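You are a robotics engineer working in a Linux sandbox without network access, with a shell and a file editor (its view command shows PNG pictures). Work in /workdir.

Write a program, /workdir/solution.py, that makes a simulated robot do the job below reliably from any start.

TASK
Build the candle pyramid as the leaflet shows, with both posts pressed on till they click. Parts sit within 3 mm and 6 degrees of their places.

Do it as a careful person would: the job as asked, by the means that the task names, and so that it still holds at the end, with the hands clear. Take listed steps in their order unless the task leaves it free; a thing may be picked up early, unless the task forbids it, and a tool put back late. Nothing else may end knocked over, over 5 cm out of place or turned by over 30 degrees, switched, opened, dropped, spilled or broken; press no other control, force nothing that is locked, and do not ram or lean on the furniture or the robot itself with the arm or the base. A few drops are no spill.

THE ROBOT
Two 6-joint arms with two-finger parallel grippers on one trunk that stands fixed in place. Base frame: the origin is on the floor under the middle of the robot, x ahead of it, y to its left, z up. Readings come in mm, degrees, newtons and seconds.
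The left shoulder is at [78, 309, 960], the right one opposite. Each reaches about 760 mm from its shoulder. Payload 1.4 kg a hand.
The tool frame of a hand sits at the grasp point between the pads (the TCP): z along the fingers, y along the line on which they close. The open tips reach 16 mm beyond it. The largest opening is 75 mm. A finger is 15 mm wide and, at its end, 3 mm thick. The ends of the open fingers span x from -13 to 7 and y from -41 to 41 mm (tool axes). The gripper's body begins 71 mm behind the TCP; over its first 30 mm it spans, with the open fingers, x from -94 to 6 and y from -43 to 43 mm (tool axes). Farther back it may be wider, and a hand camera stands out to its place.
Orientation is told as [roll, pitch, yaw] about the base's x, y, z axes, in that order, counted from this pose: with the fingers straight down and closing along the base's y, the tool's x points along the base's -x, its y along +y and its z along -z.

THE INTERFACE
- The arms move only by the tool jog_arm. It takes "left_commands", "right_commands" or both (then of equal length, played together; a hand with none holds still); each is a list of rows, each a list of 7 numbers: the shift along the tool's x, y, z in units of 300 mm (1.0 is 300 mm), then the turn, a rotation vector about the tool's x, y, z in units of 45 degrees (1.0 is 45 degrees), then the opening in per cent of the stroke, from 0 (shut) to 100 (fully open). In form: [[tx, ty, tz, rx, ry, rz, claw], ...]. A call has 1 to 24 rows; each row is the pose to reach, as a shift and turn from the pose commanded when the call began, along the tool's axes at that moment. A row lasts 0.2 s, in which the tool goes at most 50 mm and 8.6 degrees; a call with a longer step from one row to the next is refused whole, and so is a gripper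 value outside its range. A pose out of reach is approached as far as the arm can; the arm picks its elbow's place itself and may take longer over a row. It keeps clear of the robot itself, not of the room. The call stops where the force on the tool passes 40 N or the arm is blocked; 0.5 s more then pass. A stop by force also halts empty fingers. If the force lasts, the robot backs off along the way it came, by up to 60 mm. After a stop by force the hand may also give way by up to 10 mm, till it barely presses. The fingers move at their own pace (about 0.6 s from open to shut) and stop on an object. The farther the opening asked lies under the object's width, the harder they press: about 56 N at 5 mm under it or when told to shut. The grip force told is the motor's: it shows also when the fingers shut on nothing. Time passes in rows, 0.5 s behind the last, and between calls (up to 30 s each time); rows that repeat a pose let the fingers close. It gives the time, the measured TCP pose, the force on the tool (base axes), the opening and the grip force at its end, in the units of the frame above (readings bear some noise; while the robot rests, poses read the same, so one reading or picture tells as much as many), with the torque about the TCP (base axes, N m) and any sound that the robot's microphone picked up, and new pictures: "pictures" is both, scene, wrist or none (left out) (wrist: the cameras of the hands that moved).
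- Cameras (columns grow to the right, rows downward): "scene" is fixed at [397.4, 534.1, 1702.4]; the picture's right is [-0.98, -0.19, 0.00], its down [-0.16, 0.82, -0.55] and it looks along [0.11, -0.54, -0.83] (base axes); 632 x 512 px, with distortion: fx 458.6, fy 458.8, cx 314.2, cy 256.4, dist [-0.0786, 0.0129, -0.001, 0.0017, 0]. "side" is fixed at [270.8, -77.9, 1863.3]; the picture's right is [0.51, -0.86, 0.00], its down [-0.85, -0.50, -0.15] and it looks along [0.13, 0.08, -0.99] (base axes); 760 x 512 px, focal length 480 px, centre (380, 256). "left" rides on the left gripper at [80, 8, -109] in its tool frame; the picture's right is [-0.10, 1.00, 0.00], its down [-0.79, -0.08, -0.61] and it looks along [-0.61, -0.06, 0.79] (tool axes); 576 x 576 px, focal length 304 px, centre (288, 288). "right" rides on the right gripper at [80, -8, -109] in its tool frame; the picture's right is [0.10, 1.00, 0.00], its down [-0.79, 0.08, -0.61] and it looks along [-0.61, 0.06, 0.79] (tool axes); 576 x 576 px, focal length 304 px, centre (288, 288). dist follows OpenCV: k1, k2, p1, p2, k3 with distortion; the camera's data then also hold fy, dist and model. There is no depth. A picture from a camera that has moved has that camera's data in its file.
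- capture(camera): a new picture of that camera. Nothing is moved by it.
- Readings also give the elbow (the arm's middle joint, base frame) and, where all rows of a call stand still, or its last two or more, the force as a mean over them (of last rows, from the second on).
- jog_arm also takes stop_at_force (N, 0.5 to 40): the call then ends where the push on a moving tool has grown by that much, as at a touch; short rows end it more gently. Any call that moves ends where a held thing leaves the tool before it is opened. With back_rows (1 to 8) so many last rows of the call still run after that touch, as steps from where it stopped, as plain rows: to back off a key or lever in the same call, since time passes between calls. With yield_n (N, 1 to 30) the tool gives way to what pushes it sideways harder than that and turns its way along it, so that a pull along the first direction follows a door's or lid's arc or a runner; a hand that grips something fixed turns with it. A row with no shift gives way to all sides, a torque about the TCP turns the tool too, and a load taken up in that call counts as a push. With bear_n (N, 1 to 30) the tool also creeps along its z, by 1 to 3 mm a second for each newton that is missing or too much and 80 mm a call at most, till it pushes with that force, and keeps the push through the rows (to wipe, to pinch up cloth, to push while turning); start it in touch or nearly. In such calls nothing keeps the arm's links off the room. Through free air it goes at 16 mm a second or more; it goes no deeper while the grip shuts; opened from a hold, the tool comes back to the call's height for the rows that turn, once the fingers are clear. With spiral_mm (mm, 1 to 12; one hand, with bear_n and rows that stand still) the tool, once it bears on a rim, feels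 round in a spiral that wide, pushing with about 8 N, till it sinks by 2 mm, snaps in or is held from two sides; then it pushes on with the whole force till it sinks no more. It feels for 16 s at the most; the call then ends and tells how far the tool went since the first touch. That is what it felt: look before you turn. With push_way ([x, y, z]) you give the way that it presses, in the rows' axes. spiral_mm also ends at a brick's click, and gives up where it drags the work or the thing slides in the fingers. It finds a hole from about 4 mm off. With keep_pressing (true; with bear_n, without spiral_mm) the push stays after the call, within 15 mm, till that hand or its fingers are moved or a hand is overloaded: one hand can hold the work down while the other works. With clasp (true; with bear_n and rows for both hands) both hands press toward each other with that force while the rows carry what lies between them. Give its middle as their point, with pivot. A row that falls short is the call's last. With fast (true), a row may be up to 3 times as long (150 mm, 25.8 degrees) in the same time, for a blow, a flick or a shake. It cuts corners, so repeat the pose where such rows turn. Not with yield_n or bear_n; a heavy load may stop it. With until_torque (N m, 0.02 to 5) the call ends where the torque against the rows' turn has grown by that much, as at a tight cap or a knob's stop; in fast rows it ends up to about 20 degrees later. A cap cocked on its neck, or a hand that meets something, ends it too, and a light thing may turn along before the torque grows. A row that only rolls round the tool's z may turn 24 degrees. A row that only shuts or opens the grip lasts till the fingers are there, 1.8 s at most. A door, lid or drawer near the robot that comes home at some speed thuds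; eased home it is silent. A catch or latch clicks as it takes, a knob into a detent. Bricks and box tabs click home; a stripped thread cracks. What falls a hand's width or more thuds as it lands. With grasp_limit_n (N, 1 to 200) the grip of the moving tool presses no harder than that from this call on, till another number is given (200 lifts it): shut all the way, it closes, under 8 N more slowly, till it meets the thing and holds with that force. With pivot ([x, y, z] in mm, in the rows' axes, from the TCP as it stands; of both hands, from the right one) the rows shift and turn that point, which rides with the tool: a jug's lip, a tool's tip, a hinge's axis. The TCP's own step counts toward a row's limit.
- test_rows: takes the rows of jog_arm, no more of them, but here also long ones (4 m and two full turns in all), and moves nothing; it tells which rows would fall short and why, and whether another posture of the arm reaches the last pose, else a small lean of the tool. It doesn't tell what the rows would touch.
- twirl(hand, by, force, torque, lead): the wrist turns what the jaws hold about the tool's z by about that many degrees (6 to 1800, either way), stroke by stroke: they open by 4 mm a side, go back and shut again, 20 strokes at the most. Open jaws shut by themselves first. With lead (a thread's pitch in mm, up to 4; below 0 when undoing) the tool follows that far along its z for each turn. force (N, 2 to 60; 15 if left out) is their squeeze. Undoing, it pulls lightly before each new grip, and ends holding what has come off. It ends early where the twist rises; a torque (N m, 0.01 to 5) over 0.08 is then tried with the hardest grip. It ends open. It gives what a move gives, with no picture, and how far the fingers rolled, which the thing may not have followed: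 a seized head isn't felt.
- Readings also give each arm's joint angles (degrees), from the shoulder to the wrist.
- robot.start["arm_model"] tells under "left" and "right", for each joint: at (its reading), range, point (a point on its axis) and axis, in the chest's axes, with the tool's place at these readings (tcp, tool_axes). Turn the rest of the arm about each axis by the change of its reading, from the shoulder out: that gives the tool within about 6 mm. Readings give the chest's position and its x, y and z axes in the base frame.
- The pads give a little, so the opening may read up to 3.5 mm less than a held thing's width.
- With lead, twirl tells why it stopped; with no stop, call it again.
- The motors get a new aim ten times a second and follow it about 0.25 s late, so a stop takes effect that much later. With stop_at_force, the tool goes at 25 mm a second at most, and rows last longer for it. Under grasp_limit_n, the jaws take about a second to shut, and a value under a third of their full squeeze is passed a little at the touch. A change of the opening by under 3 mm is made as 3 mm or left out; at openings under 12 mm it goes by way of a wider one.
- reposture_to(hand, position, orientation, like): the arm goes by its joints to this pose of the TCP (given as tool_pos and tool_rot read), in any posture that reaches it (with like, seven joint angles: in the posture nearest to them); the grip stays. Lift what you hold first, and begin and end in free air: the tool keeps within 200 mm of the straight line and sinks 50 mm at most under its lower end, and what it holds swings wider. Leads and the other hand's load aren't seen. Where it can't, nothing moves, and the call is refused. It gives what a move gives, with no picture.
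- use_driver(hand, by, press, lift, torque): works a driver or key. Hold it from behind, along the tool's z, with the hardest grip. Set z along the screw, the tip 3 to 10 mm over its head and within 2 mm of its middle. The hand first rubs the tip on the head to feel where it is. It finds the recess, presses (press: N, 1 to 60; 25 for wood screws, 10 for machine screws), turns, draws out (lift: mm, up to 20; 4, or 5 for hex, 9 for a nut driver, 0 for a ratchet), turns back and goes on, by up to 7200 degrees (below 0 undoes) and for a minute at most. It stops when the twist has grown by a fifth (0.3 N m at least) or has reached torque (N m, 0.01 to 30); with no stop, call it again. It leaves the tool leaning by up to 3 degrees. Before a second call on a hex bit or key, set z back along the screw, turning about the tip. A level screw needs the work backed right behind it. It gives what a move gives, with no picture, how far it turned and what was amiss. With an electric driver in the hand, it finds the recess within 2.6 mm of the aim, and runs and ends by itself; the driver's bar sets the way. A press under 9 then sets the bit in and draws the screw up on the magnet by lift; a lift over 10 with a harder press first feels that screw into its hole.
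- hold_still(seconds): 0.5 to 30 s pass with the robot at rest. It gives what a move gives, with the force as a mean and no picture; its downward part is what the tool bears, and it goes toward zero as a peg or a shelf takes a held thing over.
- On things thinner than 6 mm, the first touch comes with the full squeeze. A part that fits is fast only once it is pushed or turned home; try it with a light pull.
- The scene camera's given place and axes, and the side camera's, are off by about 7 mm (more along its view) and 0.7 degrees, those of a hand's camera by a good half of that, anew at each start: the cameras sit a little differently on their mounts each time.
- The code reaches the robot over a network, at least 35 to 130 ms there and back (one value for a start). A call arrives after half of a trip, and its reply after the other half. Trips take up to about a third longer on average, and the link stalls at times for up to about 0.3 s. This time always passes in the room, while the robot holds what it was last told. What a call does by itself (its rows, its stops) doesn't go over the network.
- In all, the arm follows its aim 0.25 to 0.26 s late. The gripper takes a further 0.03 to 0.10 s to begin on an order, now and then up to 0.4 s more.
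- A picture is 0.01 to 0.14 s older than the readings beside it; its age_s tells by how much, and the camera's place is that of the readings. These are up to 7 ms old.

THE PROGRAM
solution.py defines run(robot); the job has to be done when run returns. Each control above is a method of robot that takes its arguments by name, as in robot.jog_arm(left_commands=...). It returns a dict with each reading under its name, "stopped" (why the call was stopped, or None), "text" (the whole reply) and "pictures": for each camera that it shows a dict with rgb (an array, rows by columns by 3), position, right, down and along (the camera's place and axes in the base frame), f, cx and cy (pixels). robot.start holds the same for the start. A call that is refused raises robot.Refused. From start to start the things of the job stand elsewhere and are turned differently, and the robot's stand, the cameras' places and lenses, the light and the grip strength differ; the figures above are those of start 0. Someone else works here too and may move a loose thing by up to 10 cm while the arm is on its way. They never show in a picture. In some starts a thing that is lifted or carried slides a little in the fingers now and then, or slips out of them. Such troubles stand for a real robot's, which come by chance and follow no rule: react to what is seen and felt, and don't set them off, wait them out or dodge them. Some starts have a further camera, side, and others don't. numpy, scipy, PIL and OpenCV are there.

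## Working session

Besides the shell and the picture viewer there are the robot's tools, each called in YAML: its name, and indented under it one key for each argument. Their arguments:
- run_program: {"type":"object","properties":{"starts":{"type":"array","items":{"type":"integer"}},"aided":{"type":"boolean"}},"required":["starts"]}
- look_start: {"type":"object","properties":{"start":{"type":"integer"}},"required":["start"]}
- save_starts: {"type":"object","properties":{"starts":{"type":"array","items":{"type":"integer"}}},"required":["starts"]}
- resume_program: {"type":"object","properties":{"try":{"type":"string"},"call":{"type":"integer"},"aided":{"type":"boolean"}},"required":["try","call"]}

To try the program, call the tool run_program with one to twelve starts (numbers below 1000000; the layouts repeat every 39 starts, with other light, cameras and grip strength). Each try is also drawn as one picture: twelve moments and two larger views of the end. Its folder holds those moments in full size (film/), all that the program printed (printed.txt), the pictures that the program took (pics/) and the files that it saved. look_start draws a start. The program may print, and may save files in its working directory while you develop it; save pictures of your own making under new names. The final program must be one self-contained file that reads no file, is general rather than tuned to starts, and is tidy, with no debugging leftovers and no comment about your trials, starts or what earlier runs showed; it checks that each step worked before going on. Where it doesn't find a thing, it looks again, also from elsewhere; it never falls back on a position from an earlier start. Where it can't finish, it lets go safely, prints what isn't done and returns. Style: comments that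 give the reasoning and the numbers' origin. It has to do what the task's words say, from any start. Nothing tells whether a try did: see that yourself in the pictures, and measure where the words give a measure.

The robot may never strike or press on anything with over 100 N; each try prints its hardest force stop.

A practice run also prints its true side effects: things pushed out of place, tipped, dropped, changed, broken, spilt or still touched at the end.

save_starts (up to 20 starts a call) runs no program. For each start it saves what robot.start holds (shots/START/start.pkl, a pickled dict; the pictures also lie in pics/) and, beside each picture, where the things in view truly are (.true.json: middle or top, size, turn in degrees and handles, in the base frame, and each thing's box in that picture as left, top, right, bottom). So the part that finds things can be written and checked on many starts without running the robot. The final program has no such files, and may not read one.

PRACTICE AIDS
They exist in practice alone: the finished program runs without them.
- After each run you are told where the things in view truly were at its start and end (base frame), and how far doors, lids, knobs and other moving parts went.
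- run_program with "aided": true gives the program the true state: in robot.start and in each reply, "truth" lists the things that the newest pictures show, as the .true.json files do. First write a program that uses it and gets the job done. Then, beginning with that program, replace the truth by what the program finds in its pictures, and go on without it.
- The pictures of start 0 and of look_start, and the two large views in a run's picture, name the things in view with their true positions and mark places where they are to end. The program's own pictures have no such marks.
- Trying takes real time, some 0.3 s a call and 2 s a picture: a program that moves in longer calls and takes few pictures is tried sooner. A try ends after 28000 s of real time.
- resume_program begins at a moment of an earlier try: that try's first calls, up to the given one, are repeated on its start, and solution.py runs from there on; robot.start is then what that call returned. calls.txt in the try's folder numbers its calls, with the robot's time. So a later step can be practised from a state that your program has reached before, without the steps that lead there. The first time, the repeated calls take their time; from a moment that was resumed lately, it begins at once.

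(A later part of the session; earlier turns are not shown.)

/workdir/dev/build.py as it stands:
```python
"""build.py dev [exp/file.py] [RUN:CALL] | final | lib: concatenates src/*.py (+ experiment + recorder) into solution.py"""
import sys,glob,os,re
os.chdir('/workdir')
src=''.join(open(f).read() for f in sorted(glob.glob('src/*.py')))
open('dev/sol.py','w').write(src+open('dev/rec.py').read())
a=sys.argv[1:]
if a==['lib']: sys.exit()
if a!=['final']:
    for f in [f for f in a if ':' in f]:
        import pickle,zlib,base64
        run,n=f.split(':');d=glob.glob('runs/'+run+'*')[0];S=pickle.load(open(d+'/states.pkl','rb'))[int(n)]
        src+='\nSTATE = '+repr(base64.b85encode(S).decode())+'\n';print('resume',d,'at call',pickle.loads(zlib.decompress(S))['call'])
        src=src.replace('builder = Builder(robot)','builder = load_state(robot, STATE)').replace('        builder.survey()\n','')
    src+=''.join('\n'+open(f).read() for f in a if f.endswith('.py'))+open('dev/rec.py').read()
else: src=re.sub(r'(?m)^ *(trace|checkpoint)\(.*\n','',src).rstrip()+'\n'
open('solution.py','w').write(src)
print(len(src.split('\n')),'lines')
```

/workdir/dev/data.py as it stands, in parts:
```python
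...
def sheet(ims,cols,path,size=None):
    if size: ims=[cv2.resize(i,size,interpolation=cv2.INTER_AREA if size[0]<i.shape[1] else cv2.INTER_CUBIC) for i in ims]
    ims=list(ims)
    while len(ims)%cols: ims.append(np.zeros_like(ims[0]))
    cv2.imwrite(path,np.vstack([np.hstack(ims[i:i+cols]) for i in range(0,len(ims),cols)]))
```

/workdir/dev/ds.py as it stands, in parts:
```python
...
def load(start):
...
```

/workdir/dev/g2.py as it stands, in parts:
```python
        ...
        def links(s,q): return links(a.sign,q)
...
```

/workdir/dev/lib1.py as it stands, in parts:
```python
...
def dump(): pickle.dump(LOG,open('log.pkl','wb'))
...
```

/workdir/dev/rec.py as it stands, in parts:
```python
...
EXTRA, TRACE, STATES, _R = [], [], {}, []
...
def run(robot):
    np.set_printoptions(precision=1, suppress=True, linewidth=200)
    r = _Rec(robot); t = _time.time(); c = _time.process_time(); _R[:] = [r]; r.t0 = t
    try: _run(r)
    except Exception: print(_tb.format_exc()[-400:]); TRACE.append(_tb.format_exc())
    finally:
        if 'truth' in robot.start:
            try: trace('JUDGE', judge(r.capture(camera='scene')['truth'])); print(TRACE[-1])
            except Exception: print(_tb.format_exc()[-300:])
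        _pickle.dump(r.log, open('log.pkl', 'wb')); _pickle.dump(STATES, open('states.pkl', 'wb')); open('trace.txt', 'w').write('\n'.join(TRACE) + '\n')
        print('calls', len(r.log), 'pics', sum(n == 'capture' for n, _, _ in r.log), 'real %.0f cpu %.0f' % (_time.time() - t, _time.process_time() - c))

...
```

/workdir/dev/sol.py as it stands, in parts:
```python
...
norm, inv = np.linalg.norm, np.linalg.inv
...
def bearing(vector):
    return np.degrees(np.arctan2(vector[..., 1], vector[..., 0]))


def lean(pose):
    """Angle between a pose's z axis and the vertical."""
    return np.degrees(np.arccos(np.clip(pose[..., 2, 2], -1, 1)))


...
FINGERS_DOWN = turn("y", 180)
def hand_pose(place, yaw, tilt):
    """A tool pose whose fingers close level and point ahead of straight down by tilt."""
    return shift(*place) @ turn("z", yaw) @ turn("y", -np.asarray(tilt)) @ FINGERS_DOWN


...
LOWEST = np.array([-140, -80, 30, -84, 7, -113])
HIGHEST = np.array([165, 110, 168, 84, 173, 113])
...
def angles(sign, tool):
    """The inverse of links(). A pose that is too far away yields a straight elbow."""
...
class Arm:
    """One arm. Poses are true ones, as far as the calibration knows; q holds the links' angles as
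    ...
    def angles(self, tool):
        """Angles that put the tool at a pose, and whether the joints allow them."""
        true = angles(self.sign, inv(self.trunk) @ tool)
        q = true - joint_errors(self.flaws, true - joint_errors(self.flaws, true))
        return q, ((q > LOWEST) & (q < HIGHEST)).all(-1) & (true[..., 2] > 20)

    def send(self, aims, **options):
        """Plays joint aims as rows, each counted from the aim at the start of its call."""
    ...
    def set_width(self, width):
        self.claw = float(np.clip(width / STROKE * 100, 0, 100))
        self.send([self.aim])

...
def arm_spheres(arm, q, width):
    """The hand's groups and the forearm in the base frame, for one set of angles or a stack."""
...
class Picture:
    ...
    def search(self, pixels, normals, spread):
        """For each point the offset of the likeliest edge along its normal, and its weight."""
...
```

```bash
cd /workdir; cat dev/replay.py dev/data.py; ls shots/0 shots/0/pics
```

```text
"""replay(run, path=None): runs a solution offline on a recorded log. Returns module namespace; FITS holds (call, caller, pictures, things, others)."""
import pickle,glob,cv2,numpy as np,sys,copy,traceback,types,os
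from data import sheet
class End(BaseException): pass
class Fake:
    class Refused(Exception): pass
    def __init__(s,L,upto,dir=None,off=0):
        s.dir,s.off=dir,off;s.L=L;s.i=0;s.upto=upto;s.start=s.un(L[0][2]);s.log=[0];s.hook=None
    def un(s,r):
        r=dict(r)
        if r.get('pictures'): r['pictures']={k:dict(v,rgb=cv2.imdecode(v['rgb'],1) if v['rgb'] is not None else np.ascontiguousarray(cv2.imread(f'{s.dir}/pics/{s.i+s.off:03d}_{k}.png')[...,::-1])) for k,v in r['pictures'].items()}
        return r
    def __getattr__(s,n):
        def f(**kw):
            s.i+=1;s.log.append(0)
            if s.i>=len(s.L) or s.i>s.upto: raise End('end of log')
            if s.L[s.i][0]!=n: raise End(f'diverged at {s.i}: {n} vs {s.L[s.i][0]}')
            if 'refused' in s.L[s.i][2]: raise s.Refused(s.L[s.i][2]['refused'])
            return s.un(s.L[s.i][2])
        return f
def folder(run): return glob.glob(f'/workdir/runs/{run}*')[0]
def replay(run,path=None,upto=1e9,prep=None,callers=('track','locate','seat','put_down')):
    d=folder(run);L=pickle.load(open(d+'/log.pkl','rb'));M=types.ModuleType('m')
    path=path or (d+'/solution.py' if os.path.exists(d+'/solution.py') else '/workdir/solution.py')
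    exec(compile(open(path).read(),path,'exec'),M.__dict__);M.L=L;M.R=R=Fake(L,upto);M.FITS=[];f0=M.fit
    M.save_state=lambda *a,**k:None
    def fit(pictures,things,movers,others,*a,**k):
        r=f0(pictures,things,movers,others,*a,**k);c=sys._getframe(1).f_code.co_name
        if callers is None or c in callers: M.FITS.append((R.i,c,[copy.copy(p) for p in pictures],[copy.copy(t) for t in things],[copy.copy(t) for t in others if t not in things]))
        return r
    M.fit=fit
    if prep: prep(M)
    try: M._run(R)
    except End as e: print(e)
    except Exception: print(traceback.format_exc()[-700:])
    return M
def draw(M,p,things,others,around=None,size=300,pad=25):
    im=np.ascontiguousarray((p.rgb if hasattr(p,'rgb') else np.clip((p.tone/1e3)**2-4,0,255).astype(np.uint8))[...,::-1]);uv=[p.edges(t,things+others)[1] for t in things]
    if around is None: lo,w=np.zeros(2),576
    else:
        u=p.project(M.carry(around.pose,around.kind.skin) if hasattr(around,'kind') else around)[0]
        lo,hi=u.min(0)-pad,u.max(0)+pad;w=(hi-lo).max();lo=(lo+hi)/2-w/2
    k=size/w;im=cv2.warpAffine(im,np.array([[k,0,-k*lo[0]],[0,k,-k*lo[1]]]),(size,size),flags=cv2.INTER_CUBIC)
    for n,u in enumerate(uv):
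        for x in np.clip((u-lo)*k,-99,3000): cv2.circle(im,(int(x[0]*8),int(x[1]*8)),7,(255,255,0) if n==len(uv)-1 else (0,255,0),-1,cv2.LINE_AA,3)
    return np.ascontiguousarray(im[::-1,::-1])
def show(M,fits,path='/workdir/v/x.png',cols=6,size=260,pad=25,whole=False,around=None):
    ims=[]
    for i,c,P,T,O in fits:
        for p in P:
            im=draw(M,p,T,O,None if whole else around(T) if around else T[-1],size,pad);cv2.putText(im,f'{i} {c[:4]} {T[-1].score:.2f}',(3,14),0,.45,(255,255,255),1,cv2.LINE_AA);ims.append(im)
    sheet(ims,cols,path)
"""Loads recorded runs (dev/rec.py format)."""
import pickle, glob, cv2, numpy as np
def logof(run):
    d=glob.glob(f'/workdir/runs/{run}*')[0]
    L=pickle.load(open(d+'/log.pkl','rb'));E=pickle.load(open(d+'/extra.pkl','rb'))
    return L,E
def pic(entry,side):
    p=dict(entry[2]['pictures'][side]);p['rgb']=cv2.imdecode(p['rgb'],1);return p
def sheet(ims,cols,path,size=None):
    if size: ims=[cv2.resize(i,size,interpolation=cv2.INTER_AREA if size[0]<i.shape[1] else cv2.INTER_CUBIC) for i in ims]
    ims=list(ims)
    while len(ims)%cols: ims.append(np.zeros_like(ims[0]))
    cv2.imwrite(path,np.vstack([np.hstack(ims[i:i+cols]) for i in range(0,len(ims),cols)]))
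shots/0:
pics
start.pkl

shots/0/pics:
000_left.json
000_left.png
000_left.true.json
000_right.json
000_right.png
000_right.true.json
000_scene.json
000_scene.png
000_scene.true.json
000_side.json
000_side.png
000_side.true.json
```

```bash
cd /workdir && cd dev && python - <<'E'
import cv2,numpy as np
from data import sheet
ims=[cv2.imread(f'../shots/{s}/pics/000_scene.png') for s in (0,16,25,30)]
sheet(ims,2,'../v/x.png')
E
cat ../shots/16/pics/000_scene.true.json | head -c 3000; grep -h -i "out of reach" ../runs/027*/trace.txt | head; grep -h HITCH ../runs/027*/trace.txt
```

```text
{"time_s": 0.0, "things": [{"name": "pyramid base", "centre": [343.0, -25.0, 761.0], "size": [216.0, 216.0, 42.0], "yaw": 179.0, "tilt": 0, "foot_top_z": [740.0, 782.0], "box": [305, 256, 416, 355]}, {"name": "brass candle cup", "centre": [180.0, 356.0, 753.0], "size": [34.0, 34.0, 27.0], "yaw": 129.0, "tilt": 0, "foot_top_z": [740.0, 767.0], "box": [441, 167, 452, 178]}, {"name": "pyramid candle", "centre": [295.0, 315.0, 786.0], "size": [14.0, 14.0, 74.0], "yaw": -90.0, "tilt": 0, "foot_top_z": [749.0, 823.0], "box": [464, 188, 477, 213]}, {"name": "brass candle cup", "centre": [225.0, 255.0, 762.0], "size": [34.0, 34.0, 27.0], "yaw": -90.0, "tilt": 0, "foot_top_z": [749.0, 776.0], "box": [418, 194, 434, 209]}, {"name": "pyramid candle", "centre": [295.0, 255.0, 786.0], "size": [14.0, 14.0, 74.0], "yaw": -90.0, "tilt": 0, "foot_top_z": [749.0, 823.0], "box": [444, 200, 456, 224]}, {"name": "brass candle cup", "centre": [195.0, 136.0, 762.0], "size": [34.0, 34.0, 27.0], "yaw": 61.0, "tilt": 0, "foot_top_z": [749.0, 776.0], "box": [368, 209, 385, 224]}, {"name": "pyramid candle", "centre": [295.0, 195.0, 786.0], "size": [14.0, 14.0, 74.0], "yaw": -90.0, "tilt": 0, "foot_top_z": [749.0, 823.0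], "box": [424, 213, 435, 237]}, {"name": "brass candle cup", "centre": [194.0, 64.0, 753.0], "size": [34.0, 34.0, 27.0], "yaw": -66.0, "tilt": 0, "foot_top_z": [740.0, 767.0], "box": [342, 226, 358, 241]}, {"name": "pyramid candle", "centre": [295.0, 135.0, 786.0], "size": [14.0, 14.0, 74.0], "yaw": -90.0, "tilt": 0, "foot_top_z": [749.0, 823.0], "box": [403, 226, 413, 250]}, {"name": "turntable", "centre": [223.0, -246.0, 769.0], "size": [100.0, 100.0, 40.0], "yaw": -44.0, "tilt": 0, "foot_top_z": [749.0, 789.0], "box": [206, 295, 258, 340]}, {"name": "carol singer", "centre": [331.0, -184.0, 775.0], "size": [19.0, 19.0, 52.0], "yaw": -11.0, "tilt": 0, "foot_top_z": [749.0, 801.0], "box": [284, 326, 294, 347]}, {"name": "carol singer", "centre": [282.0, -371.0, 775.0], "size": [19.0, 19.0, 52.0], "yaw": 106.0, "tilt": 0, "foot_top_z": [749.0, 801.0], "box": [180, 360, 195, 380]}, {"name": "carol singer", "centre": [400.0, -385.0, 775.0], "size": [19.0, 19.0, 52.0], "yaw": -25.0, "tilt": 0, "foot_top_z": [749.0, 801.0], "box": [205, 421, 220, 438]}, {"name": "cross bar", "centre": [386.0, -270.0, 758.0], "size": [172.0, 24.0, 18.0], "yaw": -101.0, "tilt": 0, "foot_top_z": [749.0, 767.0], "box": [217, 365, 302, 415]}, {"name": "spindle", "centre": [435.0, -384.0, 839.0], "size": [14.0, 14.0, 181.0], "yaw": -94.0, "tilt": 1, "foot_top_z": [749.0, 930.0], "box": [203, 413, 224, 444]}, {"name": "fan wheel", "centre": [420.0, 225.0, 768.0], "size": [166.0, 159.0, 39.0], "yaw": -90.0, "tilt": 0, "foot_top_z": [749.0, 788.0], "box": [438, 236, 519, 302]}]}311 HITCH the right arm stopped: out of reach
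261 HITCH the left arm stopped: out of reach
342 HITCH the left arm stopped: out of reach
223 HITCH the cup is not where it was
288 HITCH the cup is not where it was
447 HITCH the left camera finds no viewpoint
212 HITCH a cup is missing
190 HITCH the cup is not where it was
311 HITCH the right arm stopped: out of reach
359 HITCH the cup is not where it was
465 HITCH no arm can bring a cup to its place
504 HITCH no arm can bring a cup to its place
82 HITCH the cup is not where it was
156 HITCH the cup is not where it was
210 HITCH the cup is not where it was
261 HITCH the left arm stopped: out of reach
342 HITCH the left arm stopped: out of reach
389 HITCH the cup is not where it was
165 HITCH the fingers missed the cup
302 HITCH a cup is missing
```

View /workdir/v/x.png

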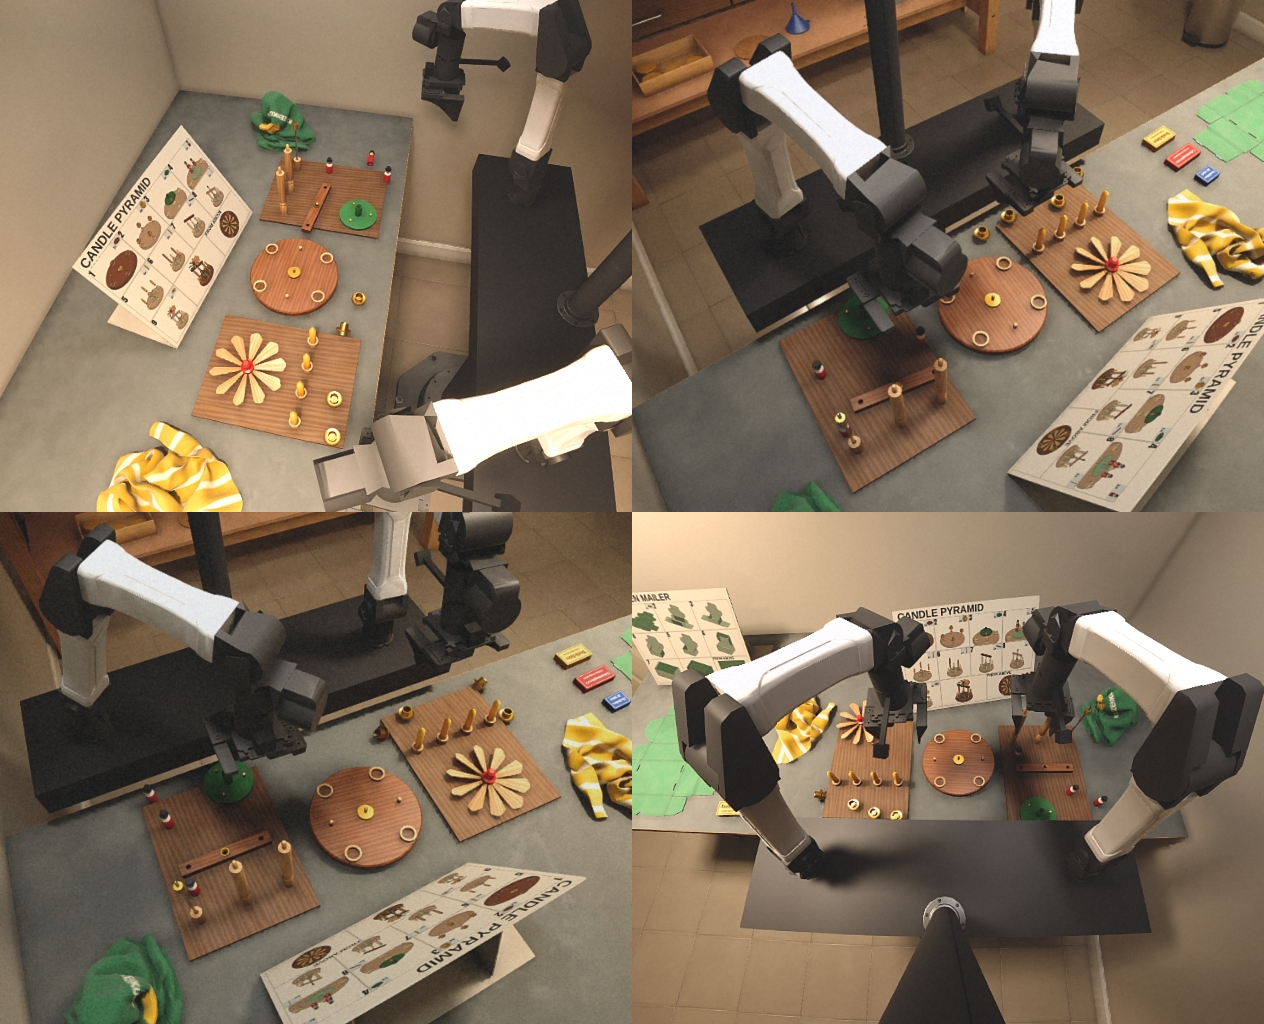

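```bash
cd /workdir && cat > exp/p1.py <<'E'

def run(robot):
    arm = Arm(robot, 'left'); out = []
    def probe(poses, claw):
        steps = inv(links(1, arm.aim)[2]) @ poses
        turns = Rotation.from_matrix(steps[:, :3, :3]).as_rotvec(degrees=True)
        rows = np.c_[steps[:, :3, 3] / 300, turns / 45, np.full(len(poses), claw)]
        try: r = robot.test_rows(left_commands=rows.tolist())['text']
        except robot.Refused as e: r = 'REFUSED ' + str(e)
        EXTRA.append((poses, claw, r)); return r
    for z, y in ((765, 150), (830, 150), (860, 150), (765, 320)):
        for yaw, tilt in ((0, 0), (0, 20), (0, -20), (0, -40), (-90, 0), (90, 0), (-90, 25), (-50, 0), (-130, 0), (-130, 25), (-170, 20)):
            for claw in (20, 60):
                xs = np.r_[330, 290, 270, np.arange(250, 145, -5)]
                poses = np.array([hand_pose((x, y, z + 100 * (x > 300)), yaw, tilt) for x in xs[:24]])
                r = probe(poses, claw)
                if len(EXTRA) in (1, 9, 30): print(r[:900])
    import pickle; pickle.dump(EXTRA, open('extra.pkl', 'wb'))
E
python dev/build.py dev exp/p1.py
```

```text
1791 lines
```

run_program:
  starts: [16]
  aided: true

```text
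start 16: the program ran to its end; ended at 5 s after 89 calls; force stops 0; side effects: none; picture: runs/028_start16/film.png
truly, at the start (base frame, mm): pyramid base middle [343.0, -25.0, 761.0], turned 179.0 degrees; brass candle cup middle [180.0, 356.0, 753.0], turned 129.0 degrees; pyramid candle middle [295.0, 315.0, 786.0], turned -90.0 degrees; brass candle cup middle [225.0, 255.0, 762.0], turned -90.0 degrees; pyramid candle middle [295.0, 255.0, 786.0], turned -90.0 degrees; brass candle cup middle [195.0, 136.0, 762.0], turned 61.0 degrees; pyramid candle middle [295.0, 195.0, 786.0], turned -90.0 degrees; brass candle cup middle [194.0, 64.0, 753.0], turned -66.0 degrees; pyramid candle middle [295.0, 135.0, 786.0], turned -90.0 degrees; turntable middle [223.0, -246.0, 769.0], turned -44.0 degrees; carol singer middle [331.0, -184.0, 775.0], turned -11.0 degrees; carol singer middle [282.0, -371.0, 775.0], turned 106.0 degrees; carol singer middle [400.0, -385.0, 775.0], turned -25.0 degrees; cross bar middle [386.0, -270.0, 758.0], turned -101.0 degrees; spindle middle [435.0, -384.0, 839.0], turned -94.0 degrees; fan wheel middle [420.0, 225.0, 768.0], turned -90.0 degrees
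truly, at the end (base frame, mm): pyramid base middle [343.0, -25.0, 761.0], turned 179.0 degrees; brass candle cup middle [180.0, 356.0, 753.0], turned 129.0 degrees; pyramid candle middle [295.0, 315.0, 786.0], turned -90.0 degrees; brass candle cup middle [225.0, 255.0, 762.0], turned -90.0 degrees; pyramid candle middle [295.0, 255.0, 786.0], turned -90.0 degrees; brass candle cup middle [195.0, 136.0, 762.0], turned 61.0 degrees; pyramid candle middle [295.0, 195.0, 786.0], turned -90.0 degrees; brass candle cup middle [194.0, 64.0, 753.0], turned -66.0 degrees; pyramid candle middle [295.0, 135.0, 786.0], turned -90.0 degrees; turntable middle [223.0, -246.0, 769.0], turned -44.0 degrees; carol singer middle [331.0, -184.0, 775.0], turned -11.0 degrees; carol singer middle [282.0, -371.0, 775.0], turned 106.0 degrees; carol singer middle [400.0, -385.0, 775.0], turned -25.0 degrees; cross bar middle [386.0, -270.0, 758.0], turned -101.0 degrees; spindle middle [435.0, -384.0, 839.0], turned -94.0 degrees; fan wheel middle [420.0, 225.0, 768.0], turned -90.0 degrees
left hand would fall short: row 21, 22, 23, 24 (row 21: the arm would meet the robot's body; short by 6.0 mm and 0.0 degrees; no clear posture reaches the last pose from here)
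left hand would fall short: row 10, 11, 12, 13, 14, 15, 16, 17, 18, 19, 20, 21, 22, 23, 24 (row 10: the arm would meet the robot's body; short by 8.0 mm and 0.0 degrees; no clear posture reaches the last pose from here)
left hand would fall short: row 1, 2, 19, 20, 21, 22, 23, 24 (row 1: joint 4 at its end (1 is at the shoulder); short by 60.0 mm and 20.0 degrees; no clear posture reaches the last pose from here)
89 JUDGE worst 0.0 BAD brass candle cup off 329 tilt 0; BAD brass candle cup off 219 tilt 0; BAD brass candle cup off 131 tilt 0; BAD brass candle cup off 100 tilt 0; BAD pyramid candle off 270 tilt 0; BAD pyramid candle off 211 tilt 0; BAD pyramid candle off 151 tilt 0; BAD pyramid candle off 93 tilt 0; BAD turntable off 252 tilt 0; 2 turned post unseen; BAD cross bar off 297 tilt 0; BAD spindle off 373 tilt 1; BAD fan wheel off 332 tilt 0; BAD carol singer off 129 tilt 0; BAD carol singer off 319 tilt 0; BAD carol singer off 333 tilt 0
calls 90 pics 1 real 19 cpu 0
```

```bash
cd /workdir/dev && python build.py lib; cat > h1.py <<'E'
from bank import *
import re
E=pickle.load(open('../runs/028_start16/extra.pkl','rb'))
out=[]
for poses,claw,r in E:
    m=re.search(r'row ([\d, ]+)\(row (\d+): (.*?);.*?short by ([\d.]+)',r)
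    rows=[int(x) for x in m.group(1).replace(',',' ').split()] if m else []
    n=24
    while n in rows: n-=1   # last ok row (1-based)
    P=poses[min(n,23)] ; ok=poses[n-1]
    q=angles(1,P);good=((q>LOWEST-6)&(q<HIGHEST+6)).all()
    why=m.group(3)[:30] if m and int(m.group(2))==n+1 else '?'
    print(P[:3,3],'yaw %.0f'%bearing((P@FINGERS_DOWN)[:,1]@np.diag([1,1,1,1])),'lean %.0f'%lean(P@FINGERS_DOWN),claw,n,why,good,q.round())
E
python h1.py | head -90
```

```text
[165. 150. 765.] yaw 90 lean 0 20 20 the arm would meet the robot's True [ 45.  12. 149.  19.  90.  45.]
[165. 150. 765.] yaw 90 lean 0 60 20 the arm would meet the robot's True [ 45.  12. 149.  19.  90.  45.]
[290. 150. 765.] yaw 90 lean 20 20 1 the arm would meet the robot's True [ 35.  16. 142.   5. 101.  33.]
[290. 150. 765.] yaw 90 lean 20 60 1 the arm would meet the robot's True [ 35.  16. 142.   5. 101.  33.]
[155. 150. 765.] yaw 90 lean 20 20 22 the arm would meet the robot's True [ 38.  27. 137.  32.  78.  36.]
[155. 150. 765.] yaw 90 lean 20 60 22 the arm would meet the robot's True [ 38.  27. 137.  32.  78.  36.]
[150. 150. 765.] yaw 90 lean 40 20 24 ? True [ 33.  44. 123.  48.  69.  26.]
[150. 150. 765.] yaw 90 lean 40 60 24 ? True [ 33.  44. 123.  48.  69.  26.]
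[220. 150. 765.] yaw 0 lean 0 20 9 the arm would meet the robot's True [ 50.  19. 139.  22.  90. -40.]
[220. 150. 765.] yaw 0 lean 0 60 9 the arm would meet the robot's True [ 50.  19. 139.  22.  90. -40.]
[250. 150. 765.] yaw 180 lean 0 20 3 joint 6 at its end (1 is at th False [ 29.  13. 148.  19.  90. 119.]
[250. 150. 765.] yaw 180 lean 0 60 3 joint 6 at its end (1 is at th False [ 29.  13. 148.  19.  90. 119.]
[220. 150. 765.] yaw 0 lean 25 20 9 the arm would meet the robot's True [ 37.   7. 156.   1.  70. -50.]
[220. 150. 765.] yaw 0 lean 25 60 9 the arm would meet the robot's True [ 37.   7. 156.   1.  70. -50.]
[210. 150. 765.] yaw 40 lean 0 20 11 the arm would meet the robot's True [ 46.  19. 138.  22.  90.  -4.]
[210. 150. 765.] yaw 40 lean 0 60 11 the arm would meet the robot's True [ 46.  19. 138.  22.  90.  -4.]
[250. 150. 765.] yaw -40 lean 0 20 3 the arm would meet the robot's True [ 49.  18. 141.  21.  90. -81.]
[250. 150. 765.] yaw -40 lean 0 60 3 the arm would meet the robot's True [ 49.  18. 141.  21.  90. -81.]
[245. 150. 765.] yaw -40 lean 25 20 4 the arm would meet the robot's True [ 32.  17. 141.  26.  65. -99.]
[245. 150. 765.] yaw -40 lean 25 60 4 the arm would meet the robot's True [ 32.  17. 141.  26.  65. -99.]
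[330. 150. 865.] yaw -80 lean 20 20 0 joint 6 at its end (1 is at th False [  27.   20.  107.   69.   78. -144.]
[330. 150. 865.] yaw -80 lean 20 60 0 joint 6 at its end (1 is at th False [  27.   20.  107.   69.   78. -144.]
[165. 150. 830.] yaw 90 lean 0 20 20 the arm would meet the robot's True [ 45.  -2. 143.  39.  90.  45.]
[165. 150. 830.] yaw 90 lean 0 60 20 the arm would meet the robot's True [ 45.  -2. 143.  39.  90.  45.]
[175. 150. 830.] yaw 90 lean 20 20 18 the arm would meet the robot's True [ 56. -14. 152.  30. 107.  55.]
[175. 150. 830.] yaw 90 lean 20 60 18 the arm would meet the robot's True [ 56. -14. 152.  30. 107.  55.]
[170. 150. 830.] yaw 90 lean 20 20 19 the arm would meet the robot's True [ 36.  16. 131.  50.  78.  34.]
[170. 150. 830.] yaw 90 lean 20 60 19 the arm would meet the robot's True [ 36.  16. 131.  50.  78.  34.]
[175. 150. 830.] yaw 90 lean 40 20 18 ? True [ 30.  35. 117.  64.  71.  24.]
[175. 150. 830.] yaw 90 lean 40 60 18 ? True [ 30.  35. 117.  64.  71.  24.]
[210. 150. 830.] yaw 0 lean 0 20 11 the arm would meet the robot's True [ 52.   5. 136.  39.  90. -38.]
[210. 150. 830.] yaw 0 lean 0 60 11 the arm would meet the robot's True [ 52.   5. 136.  39.  90. -38.]
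[250. 150. 830.] yaw 180 lean 0 20 3 joint 6 at its end (1 is at th False [ 29.  -1. 142.  39.  90. 119.]
[250. 150. 830.] yaw 180 lean 0 60 3 joint 6 at its end (1 is at th False [ 29.  -1. 142.  39.  90. 119.]
[215. 150. 830.] yaw 0 lean 25 20 10 the arm would meet the robot's True [ 38. -10. 150.  24.  70. -50.]
[215. 150. 830.] yaw 0 lean 25 60 10 the arm would meet the robot's True [ 38. -10. 150.  24.  70. -50.]
[200. 150. 830.] yaw 40 lean 0 20 13 the arm would meet the robot's True [ 48.   6. 135.  39.  90.  -2.]
[200. 150. 830.] yaw 40 lean 0 60 13 the arm would meet the robot's True [ 48.   6. 135.  39.  90.  -2.]
[225. 150. 830.] yaw -40 lean 0 20 8 the arm would meet the robot's True [ 53.   2. 139.  39.  90. -77.]
[225. 150. 830.] yaw -40 lean 0 60 8 the arm would meet the robot's True [ 53.   2. 139.  39.  90. -77.]
[210. 150. 830.] yaw -40 lean 25 20 11 the arm would meet the robot's True [ 37.  -2. 142.  41.  65. -94.]
[210. 150. 830.] yaw -40 lean 25 60 11 the arm would meet the robot's True [ 37.  -2. 142.  41.  65. -94.]
[330. 150. 930.] yaw -80 lean 20 20 0 joint 6 at its end (1 is at th False [  27.   16.   97.   83.   78. -144.]
[330. 150. 930.] yaw -80 lean 20 60 0 joint 6 at its end (1 is at th False [  27.   16.   97.   83.   78. -144.]
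[165. 150. 860.] yaw 90 lean 0 20 20 the arm would meet the robot's True [ 45.  -6. 139.  47.  90.  45.]
[165. 150. 860.] yaw 90 lean 0 60 20 the arm would meet the robot's True [ 45.  -6. 139.  47.  90.  45.]
[165. 150. 860.] yaw 90 lean 20 20 20 the arm would meet the robot's True [ 59. -20. 148.  41. 107.  58.]
[165. 150. 860.] yaw 90 lean 20 60 20 the arm would meet the robot's True [ 59. -20. 148.  41. 107.  58.]
[170. 150. 860.] yaw 90 lean 20 20 19 ? True [ 36.  11. 128.  57.  78.  34.]
[170. 150. 860.] yaw 90 lean 20 60 19 ? True [ 36.  11. 128.  57.  78.  34.]
[175. 150. 860.] yaw 90 lean 40 20 18 ? True [ 30.  30. 116.  70.  71.  24.]
[175. 150. 860.] yaw 90 lean 40 60 18 ? True [ 30.  30. 116.  70.  71.  24.]
[200. 150. 860.] yaw 0 lean 0 20 13 the arm would meet the robot's True [ 54.  -0. 133.  47.  90. -36.]
[200. 150. 860.] yaw 0 lean 0 60 13 the arm would meet the robot's True [ 54.  -0. 133.  47.  90. -36.]
[250. 150. 860.] yaw 180 lean 0 20 3 joint 6 at its end (1 is at th False [ 29.  -5. 138.  47.  90. 119.]
[250. 150. 860.] yaw 180 lean 0 60 3 joint 6 at its end (1 is at th False [ 29.  -5. 138.  47.  90. 119.]
[200. 150. 860.] yaw 0 lean 25 20 13 the arm would meet the robot's True [ 41. -19. 148.  34.  71. -47.]
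[200. 150. 860.] yaw 0 lean 25 60 13 the arm would meet the robot's True [ 41. -19. 148.  34.  71. -47.]
[195. 150. 860.] yaw 40 lean 0 20 14 the arm would meet the robot's True [ 48.   1. 132.  47.  90.  -2.]
[195. 150. 860.] yaw 40 lean 0 60 14 the arm would meet the robot's True [ 48.   1. 132.  47.  90.  -2.]
[200. 150. 860.] yaw -40 lean 0 20 13 the arm would meet the robot's True [ 59.  -6. 138.  47.  90. -71.]
[200. 150. 860.] yaw -40 lean 0 60 13 the arm would meet the robot's True [ 59.  -6. 138.  47.  90. -71.]
[200. 150. 860.] yaw -40 lean 25 20 13 the arm would meet the robot's True [ 38.  -8. 140.  49.  65. -92.]
[200. 150. 860.] yaw -40 lean 25 60 13 the arm would meet the robot's True [ 38.  -8. 140.  49.  65. -92.]
[330. 150. 960.] yaw -80 lean 20 20 0 joint 4, 6 at its end (1 is at False [  27.   15.   91.   90.   78. -144.]
[330. 150. 960.] yaw -80 lean 20 60 0 joint 4, 6 at its end (1 is at False [  27.   15.   91.   90.   78. -144.]
[200. 320. 765.] yaw 90 lean 0 20 13 the arm would meet the robot's True [ -6.   8. 155.  17.  90.  -6.]
[200. 320. 765.] yaw 90 lean 0 60 13 the arm would meet the robot's True [ -6.   8. 155.  17.  90.  -6.]
[290. 320. 765.] yaw 90 lean 20 20 1 the arm would meet the robot's True [ -5.   8. 154.  -2.  88.  -5.]
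[290. 320. 765.] yaw 90 lean 20 60 1 the arm would meet the robot's True [ -5.   8. 154.  -2.  88.  -5.]
[155. 320. 765.] yaw 90 lean 20 20 22 the arm would meet the robot's True [ -6.  21. 148.  30.  92.  -6.]
[155. 320. 765.] yaw 90 lean 20 60 22 the arm would meet the robot's True [ -6.  21. 148.  30.  92.  -6.]
[150. 320. 765.] yaw 90 lean 40 20 24 ? True [ -5.  41. 133.  46.  93.  -4.]
[150. 320. 765.] yaw 90 lean 40 60 24 ? True [ -5.  41. 133.  46.  93.  -4.]
[220. 320. 765.] yaw 0 lean 0 20 9 the arm would meet the robot's True [  9.   3. 160.  16.  90. -81.]
[220. 320. 765.] yaw 0 lean 0 60 9 the arm would meet the robot's True [  9.   3. 160.  16.  90. -81.]
[220. 320. 765.] yaw 180 lean 0 20 9 the arm would meet the robot's True [-22.   5. 158.  17.  90.  68.]
[220. 320. 765.] yaw 180 lean 0 60 9 the arm would meet the robot's True [-22.   5. 158.  17.  90.  68.]
[220. 320. 765.] yaw 0 lean 25 20 9 the arm would meet the robot's True [ -17.    6.  157.   26.   66. -109.]
[220. 320. 765.] yaw 0 lean 25 60 9 the arm would meet the robot's True [ -17.    6.  157.   26.   66. -109.]
[210. 320. 765.] yaw 40 lean 0 20 11 the arm would meet the robot's True [  4.   7. 157.  17.  90. -46.]
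[210. 320. 765.] yaw 40 lean 0 60 11 the arm would meet the robot's True [  4.   7. 157.  17.  90. -46.]
[330. 320. 865.] yaw -40 lean 0 20 0 joint 6 at its end (1 is at th False [   3.   -0.  132.   48.   90. -127.]
[330. 320. 865.] yaw -40 lean 0 60 0 joint 6 at its end (1 is at th False [   3.   -0.  132.   48.   90. -127.]
[330. 320. 865.] yaw -40 lean 25 20 0 joint 6 at its end (1 is at th False [  -9.   15.  114.   70.   74. -141.]
[330. 320. 865.] yaw -40 lean 25 60 0 joint 6 at its end (1 is at th False [  -9.   15.  114.   70.   74. -141.]
[330. 320. 865.] yaw -80 lean 20 20 0 joint 6 at its end (1 is at th False [  -5.   14.  116.   70.   88. -175.]
[330. 320. 865.] yaw -80 lean 20 60 0 joint 6 at its end (1 is at th False [  -5.   14.  116.   70.   88. -175.]
```

```bash
cd /workdir/dev && cat > h1.py <<'E'
from bank import *
import re
E=pickle.load(open('../runs/028_start16/extra.pkl','rb'))
class A: 
    def links(s,q): return links(1,q)
D=[]
for poses,claw,r in E[::2]:
    m=re.search(r'row ([\d, ]+)\(row (\d+): (.*?);.*?short by ([\d.]+)',r)
    rows=[int(x) for x in m.group(1).replace(',',' ').split()] if m else []
    n=24
    while n in rows: n-=1
    if n<4 or n==24: continue
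    q=angles(1,poses[n-1:n+1])
    if not ((q>LOWEST-6)&(q<HIGHEST+6)).all(): continue
    G=arm_spheres(A(),q,75);D.append((np.concatenate([c for c,_ in G],1),np.concatenate([r for _,r in G]),poses[n],np.concatenate([np.full(len(r),i) for i,(_,r) in enumerate(G)])))
def dist(c,r,X,Z0,Z1):
    return np.hypot(np.maximum(c[...,0]-X,0),np.maximum(np.maximum(Z0-c[...,2],c[...,2]-Z1),0))-r
best=[]
for X in range(140,170,2):
  for Z0 in range(770,830,4):
    for Z1 in range(836,872,4):
        d=np.array([dist(c,r,X,Z0,Z1).min(1) for c,r,_,_ in D]);m=d.mean(1);best.append((np.std(m),X,Z0,Z1,np.median(m)))
best.sort();print(np.array(best[:8]))
_,X,Z0,Z1,_=best[0]
for c,r,P,g in D:
    d=dist(c,r,X,Z0,Z1);print(P[:3,3],(P[:3,2]*10).round(),(P[:3,0]*10).round(),d.min(1),g[d[1].argmin()])
E
python h1.py; python - <<'E'
import json,glob,numpy as np,collections
R=collections.defaultdict(list)
for s in range(39):
    T={}
    for f in glob.glob(f'/workdir/shots/{s}/pics/*.true.json'):
        for t in json.load(open(f))['things']: T[(t['name'],tuple(t['centre']))]=t
    for t in T.values(): R[t['name']].append(t['centre']+[t['tilt']])
for k,v in R.items(): v=np.array(v);print(k,len(v),v.min(0),v.max(0),'lying',(v[:,3]>5).sum(), sorted(v[:,0])[:6])
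E
```

```text
[[  1.8 158.  790.  856.    2.6]
 [  1.8 158.  794.  856.    2.9]
 [  1.8 158.  798.  856.    2.9]
 [  1.8 160.  794.  856.    0.9]
 [  1.8 160.  790.  856.    0.9]
 [  1.8 160.  798.  856.    0.9]
 [  1.8 162.  790.  860.   -1.1]
 [  1.8 162.  794.  860.   -1.1]]
[165. 150. 765.] [  0.   0. -10.] [-10.   0.  -0.] [ 3. -2.] 2
[155. 150. 765.] [-3.  0. -9.] [-9.  0.  3.] [4.7 0.5] 0
[220. 150. 765.] [  0.  -0. -10.] [-0. 10. -0.] [ 3.5 -1.5] 1
[220. 150. 765.] [ 0. -4. -9.] [-0.  9. -4.] [ 3.5 -1.5] 1
[210. 150. 765.] [  0.  -0. -10.] [-6.  8. -0.] [3. 3.] 4
[245. 150. 765.] [-3. -3. -9.] [ 6.  7. -4.] [12.3  7.3] 1
[165. 150. 830.] [  0.   0. -10.] [-10.   0.  -0.] [ 5. -0.] 1
[175. 150. 830.] [ 3.  0. -9.] [-9.  0. -3.] [4.8 0.1] 0
[170. 150. 830.] [-3.  0. -9.] [-9.  0.  3.] [5.4 0.4] 0
[175. 150. 830.] [-6.  0. -8.] [-8.  0.  6.] [6.9 1.9] 0
[210. 150. 830.] [  0.  -0. -10.] [-0. 10. -0.] [ 4.2 -0.1] 1
[215. 150. 830.] [ 0. -4. -9.] [-0.  9. -4.] [8.4 3.5] 1
[200. 150. 830.] [  0.  -0. -10.] [-6.  8. -0.] [5.5 1.1] 1
[225. 150. 830.] [ -0.  -0. -10.] [ 6.  8. -0.] [ 3.8 -0.5] 1
[210. 150. 830.] [-3. -3. -9.] [ 6.  7. -4.] [5.8 1.3] 1
[165. 150. 860.] [  0.   0. -10.] [-10.   0.  -0.] [ 5. -0.] 0
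[165. 150. 860.] [ 3.  0. -9.] [-9.  0. -3.] [6. 1.] 0
[170. 150. 860.] [-3.  0. -9.] [-9.  0.  3.] [5.4 0.4] 0
[175. 150. 860.] [-6.  0. -8.] [-8.  0.  6.] [6.9 1.9] 0
[200. 150. 860.] [  0.  -0. -10.] [-0. 10. -0.] [4.4 0. ] 1
[200. 150. 860.] [ 0. -4. -9.] [-0.  9. -4.] [ 4.1 -0.8] 1
[195. 150. 860.] [  0.  -0. -10.] [-6.  8. -0.] [6.  1.3] 1
[200. 150. 860.] [ -0.  -0. -10.] [ 6.  8. -0.] [ 3.2 -0.6] 1
[200. 150. 860.] [-3. -3. -9.] [ 6.  7. -4.] [5.7 0.7] 1
[200. 320. 765.] [  0.   0. -10.] [-10.   0.  -0.] [3. 3.] 4
[155. 320. 765.] [-3.  0. -9.] [-9.  0.  3.] [4.7 0.5] 0
[220. 320. 765.] [  0.  -0. -10.] [-0. 10. -0.] [ 3.5 -1.5] 1
[220. 320. 765.] [  0.   0. -10.] [ -0. -10.  -0.] [ 3.5 -1.5] 0
[220. 320. 765.] [ 0. -4. -9.] [-0.  9. -4.] [ 3.5 -1.5] 1
[210. 320. 765.] [  0.  -0. -10.] [-6.  8. -0.] [3. 3.] 4
pyramid base 39 [330. -90. 761.   0.] [608. 123. 761.   0.] lying 0 [np.float64(330.0), np.float64(341.0), np.float64(343.0), np.float64(365.0), np.float64(374.0), np.float64(379.0)]
brass candle cup 156 [180. -57. 753.   0.] [577. 508. 762. 116.] lying 26 [np.float64(180.0), np.float64(194.0), np.float64(195.0), np.float64(195.0), np.float64(195.0), np.float64(203.0)]
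pyramid candle 156 [292.  78. 786.   0.] [495. 465. 786.   0.] lying 0 [np.float64(292.0), np.float64(292.0), np.float64(292.0), np.float64(292.0), np.float64(295.0), np.float64(295.0)]
turntable 39 [ 205. -317.  769.    0.] [452. -97. 769.  10.] lying 1 [np.float64(205.0), np.float64(208.0), np.float64(223.0), np.float64(248.0), np.float64(252.0), np.float64(252.0)]
carol singer 117 [ 179. -523.  749.    0.] [605. -10. 775.  90.] lying 18 [np.float64(179.0), np.float64(189.0), np.float64(227.0), np.float64(231.0), np.float64(232.0), np.float64(235.0)]
cross bar 39 [ 343. -355.  758.    0.] [ 608. -138.  758.    0.] lying 0 [np.float64(343.0), np.float64(355.0), np.float64(355.0), np.float64(364.0), np.float64(385.0), np.float64(386.0)]
spindle 39 [ 435. -437.  839.    1.] [ 650. -236.  839.    1.] lying 0 [np.float64(435.0), np.float64(440.0), np.float64(450.0), np.float64(450.0), np.float64(450.0), np.float64(464.0)]
fan wheel 39 [417. 175. 768.   0.] [667. 432. 769.   2.] lying 0 [np.float64(417.0), np.float64(420.0), np.float64(420.0), np.float64(426.0), np.float64(428.0), np.float64(469.0)]
```

```bash
cd /workdir && cat > exp/p1.py <<'E'

def run(robot):
    import re
    arm = Arm(robot, 'left')
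    def probe(poses, claw):
        steps = inv(links(1, arm.aim)[2]) @ poses
        turns = Rotation.from_matrix(steps[:, :3, :3]).as_rotvec(degrees=True)
        rows = np.c_[steps[:, :3, 3] / 300, turns / 45, np.full(len(poses), claw)]
        r = robot.test_rows(left_commands=rows.tolist())['text']
        m = re.search(r'row ([\d, ]+)\(', r); rows = [int(x) for x in m.group(1).replace(',', ' ').split()] if m else []
        n = 24
        while n in rows: n -= 1
        return poses[n - 1][:3, 3]
    for w in (75, 20):
        arm.set_width(w); arm.send([arm.aim] * 4)
        print(arm.width, [probe(np.array([hand_pose((x, 150, 830 + 100 * (x > 300)), -90, 0) for x in np.r_[330, 290, 270, np.arange(220, 145, -2.5)][:24]]), c)[0] for c in (100, w / .75)])
    print([probe(np.array([hand_pose((100, y, 830), 0, 0) for y in np.arange(560, 0, -7)[:24]]), 20)])
    print([probe(np.array([hand_pose((150, 100, z), 0, 0) for z in np.arange(900, 0, -2)[:24]]), 20)])
E
python dev/build.py dev exp/p1.py; sed -i "s/try: trace('JUDGE', judge(r.capture(camera='scene')\['truth'\])); print(TRACE\[-1\])/try: trace('JUDGE', judge(r.capture(camera='scene')['truth'])); print(TRACE[-1][:150])/" dev/rec.py; python dev/build.py dev exp/p1.py
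```

```text
1791 lines
1791 lines
```

run_program:
  starts: [16]
  aided: true

```text
start 16: the program ran to its end; ended at 5 s after 11 calls; force stops 0; side effects: none; picture: runs/029_start16/film.png
truly, at the start (base frame, mm): pyramid base middle [343.0, -25.0, 761.0], turned 179.0 degrees; brass candle cup middle [180.0, 356.0, 753.0], turned 129.0 degrees; pyramid candle middle [295.0, 315.0, 786.0], turned -90.0 degrees; brass candle cup middle [225.0, 255.0, 762.0], turned -90.0 degrees; pyramid candle middle [295.0, 255.0, 786.0], turned -90.0 degrees; brass candle cup middle [195.0, 136.0, 762.0], turned 61.0 degrees; pyramid candle middle [295.0, 195.0, 786.0], turned -90.0 degrees; brass candle cup middle [194.0, 64.0, 753.0], turned -66.0 degrees; pyramid candle middle [295.0, 135.0, 786.0], turned -90.0 degrees; turntable middle [223.0, -246.0, 769.0], turned -44.0 degrees; carol singer middle [331.0, -184.0, 775.0], turned -11.0 degrees; carol singer middle [282.0, -371.0, 775.0], turned 106.0 degrees; carol singer middle [400.0, -385.0, 775.0], turned -25.0 degrees; cross bar middle [386.0, -270.0, 758.0], turned -101.0 degrees; spindle middle [435.0, -384.0, 839.0], turned -94.0 degrees; fan wheel middle [420.0, 225.0, 768.0], turned -90.0 degrees
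truly, at the end (base frame, mm): pyramid base middle [343.0, -25.0, 761.0], turned 179.0 degrees; brass candle cup middle [180.0, 356.0, 753.0], turned 129.0 degrees; pyramid candle middle [295.0, 315.0, 786.0], turned -90.0 degrees; brass candle cup middle [225.0, 255.0, 762.0], turned -90.0 degrees; pyramid candle middle [295.0, 255.0, 786.0], turned -90.0 degrees; brass candle cup middle [195.0, 136.0, 762.0], turned 61.0 degrees; pyramid candle middle [295.0, 195.0, 786.0], turned -90.0 degrees; brass candle cup middle [194.0, 64.0, 753.0], turned -66.0 degrees; pyramid candle middle [295.0, 135.0, 786.0], turned -90.0 degrees; turntable middle [223.0, -246.0, 769.0], turned -44.0 degrees; carol singer middle [331.0, -184.0, 775.0], turned -11.0 degrees; carol singer middle [282.0, -371.0, 775.0], turned 106.0 degrees; carol singer middle [400.0, -385.0, 775.0], turned -25.0 degrees; cross bar middle [386.0, -270.0, 758.0], turned -101.0 degrees; spindle middle [435.0, -384.0, 839.0], turned -94.0 degrees; fan wheel middle [420.0, 225.0, 768.0], turned -90.0 degrees
75.0 [np.float64(215.0), np.float64(215.0)]
20.2 [np.float64(187.5), np.float64(187.5)]
[array([100., 399., 830.])]
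[array([150., 100., 874.])]
11 JUDGE worst 0.0 BAD brass candle cup off 329 tilt 0; BAD brass candle cup off 219 tilt 0; BAD brass candle cup off 131 tilt 0; BAD brass candle cup
calls 12 pics 1 real 6 cpu 0
```

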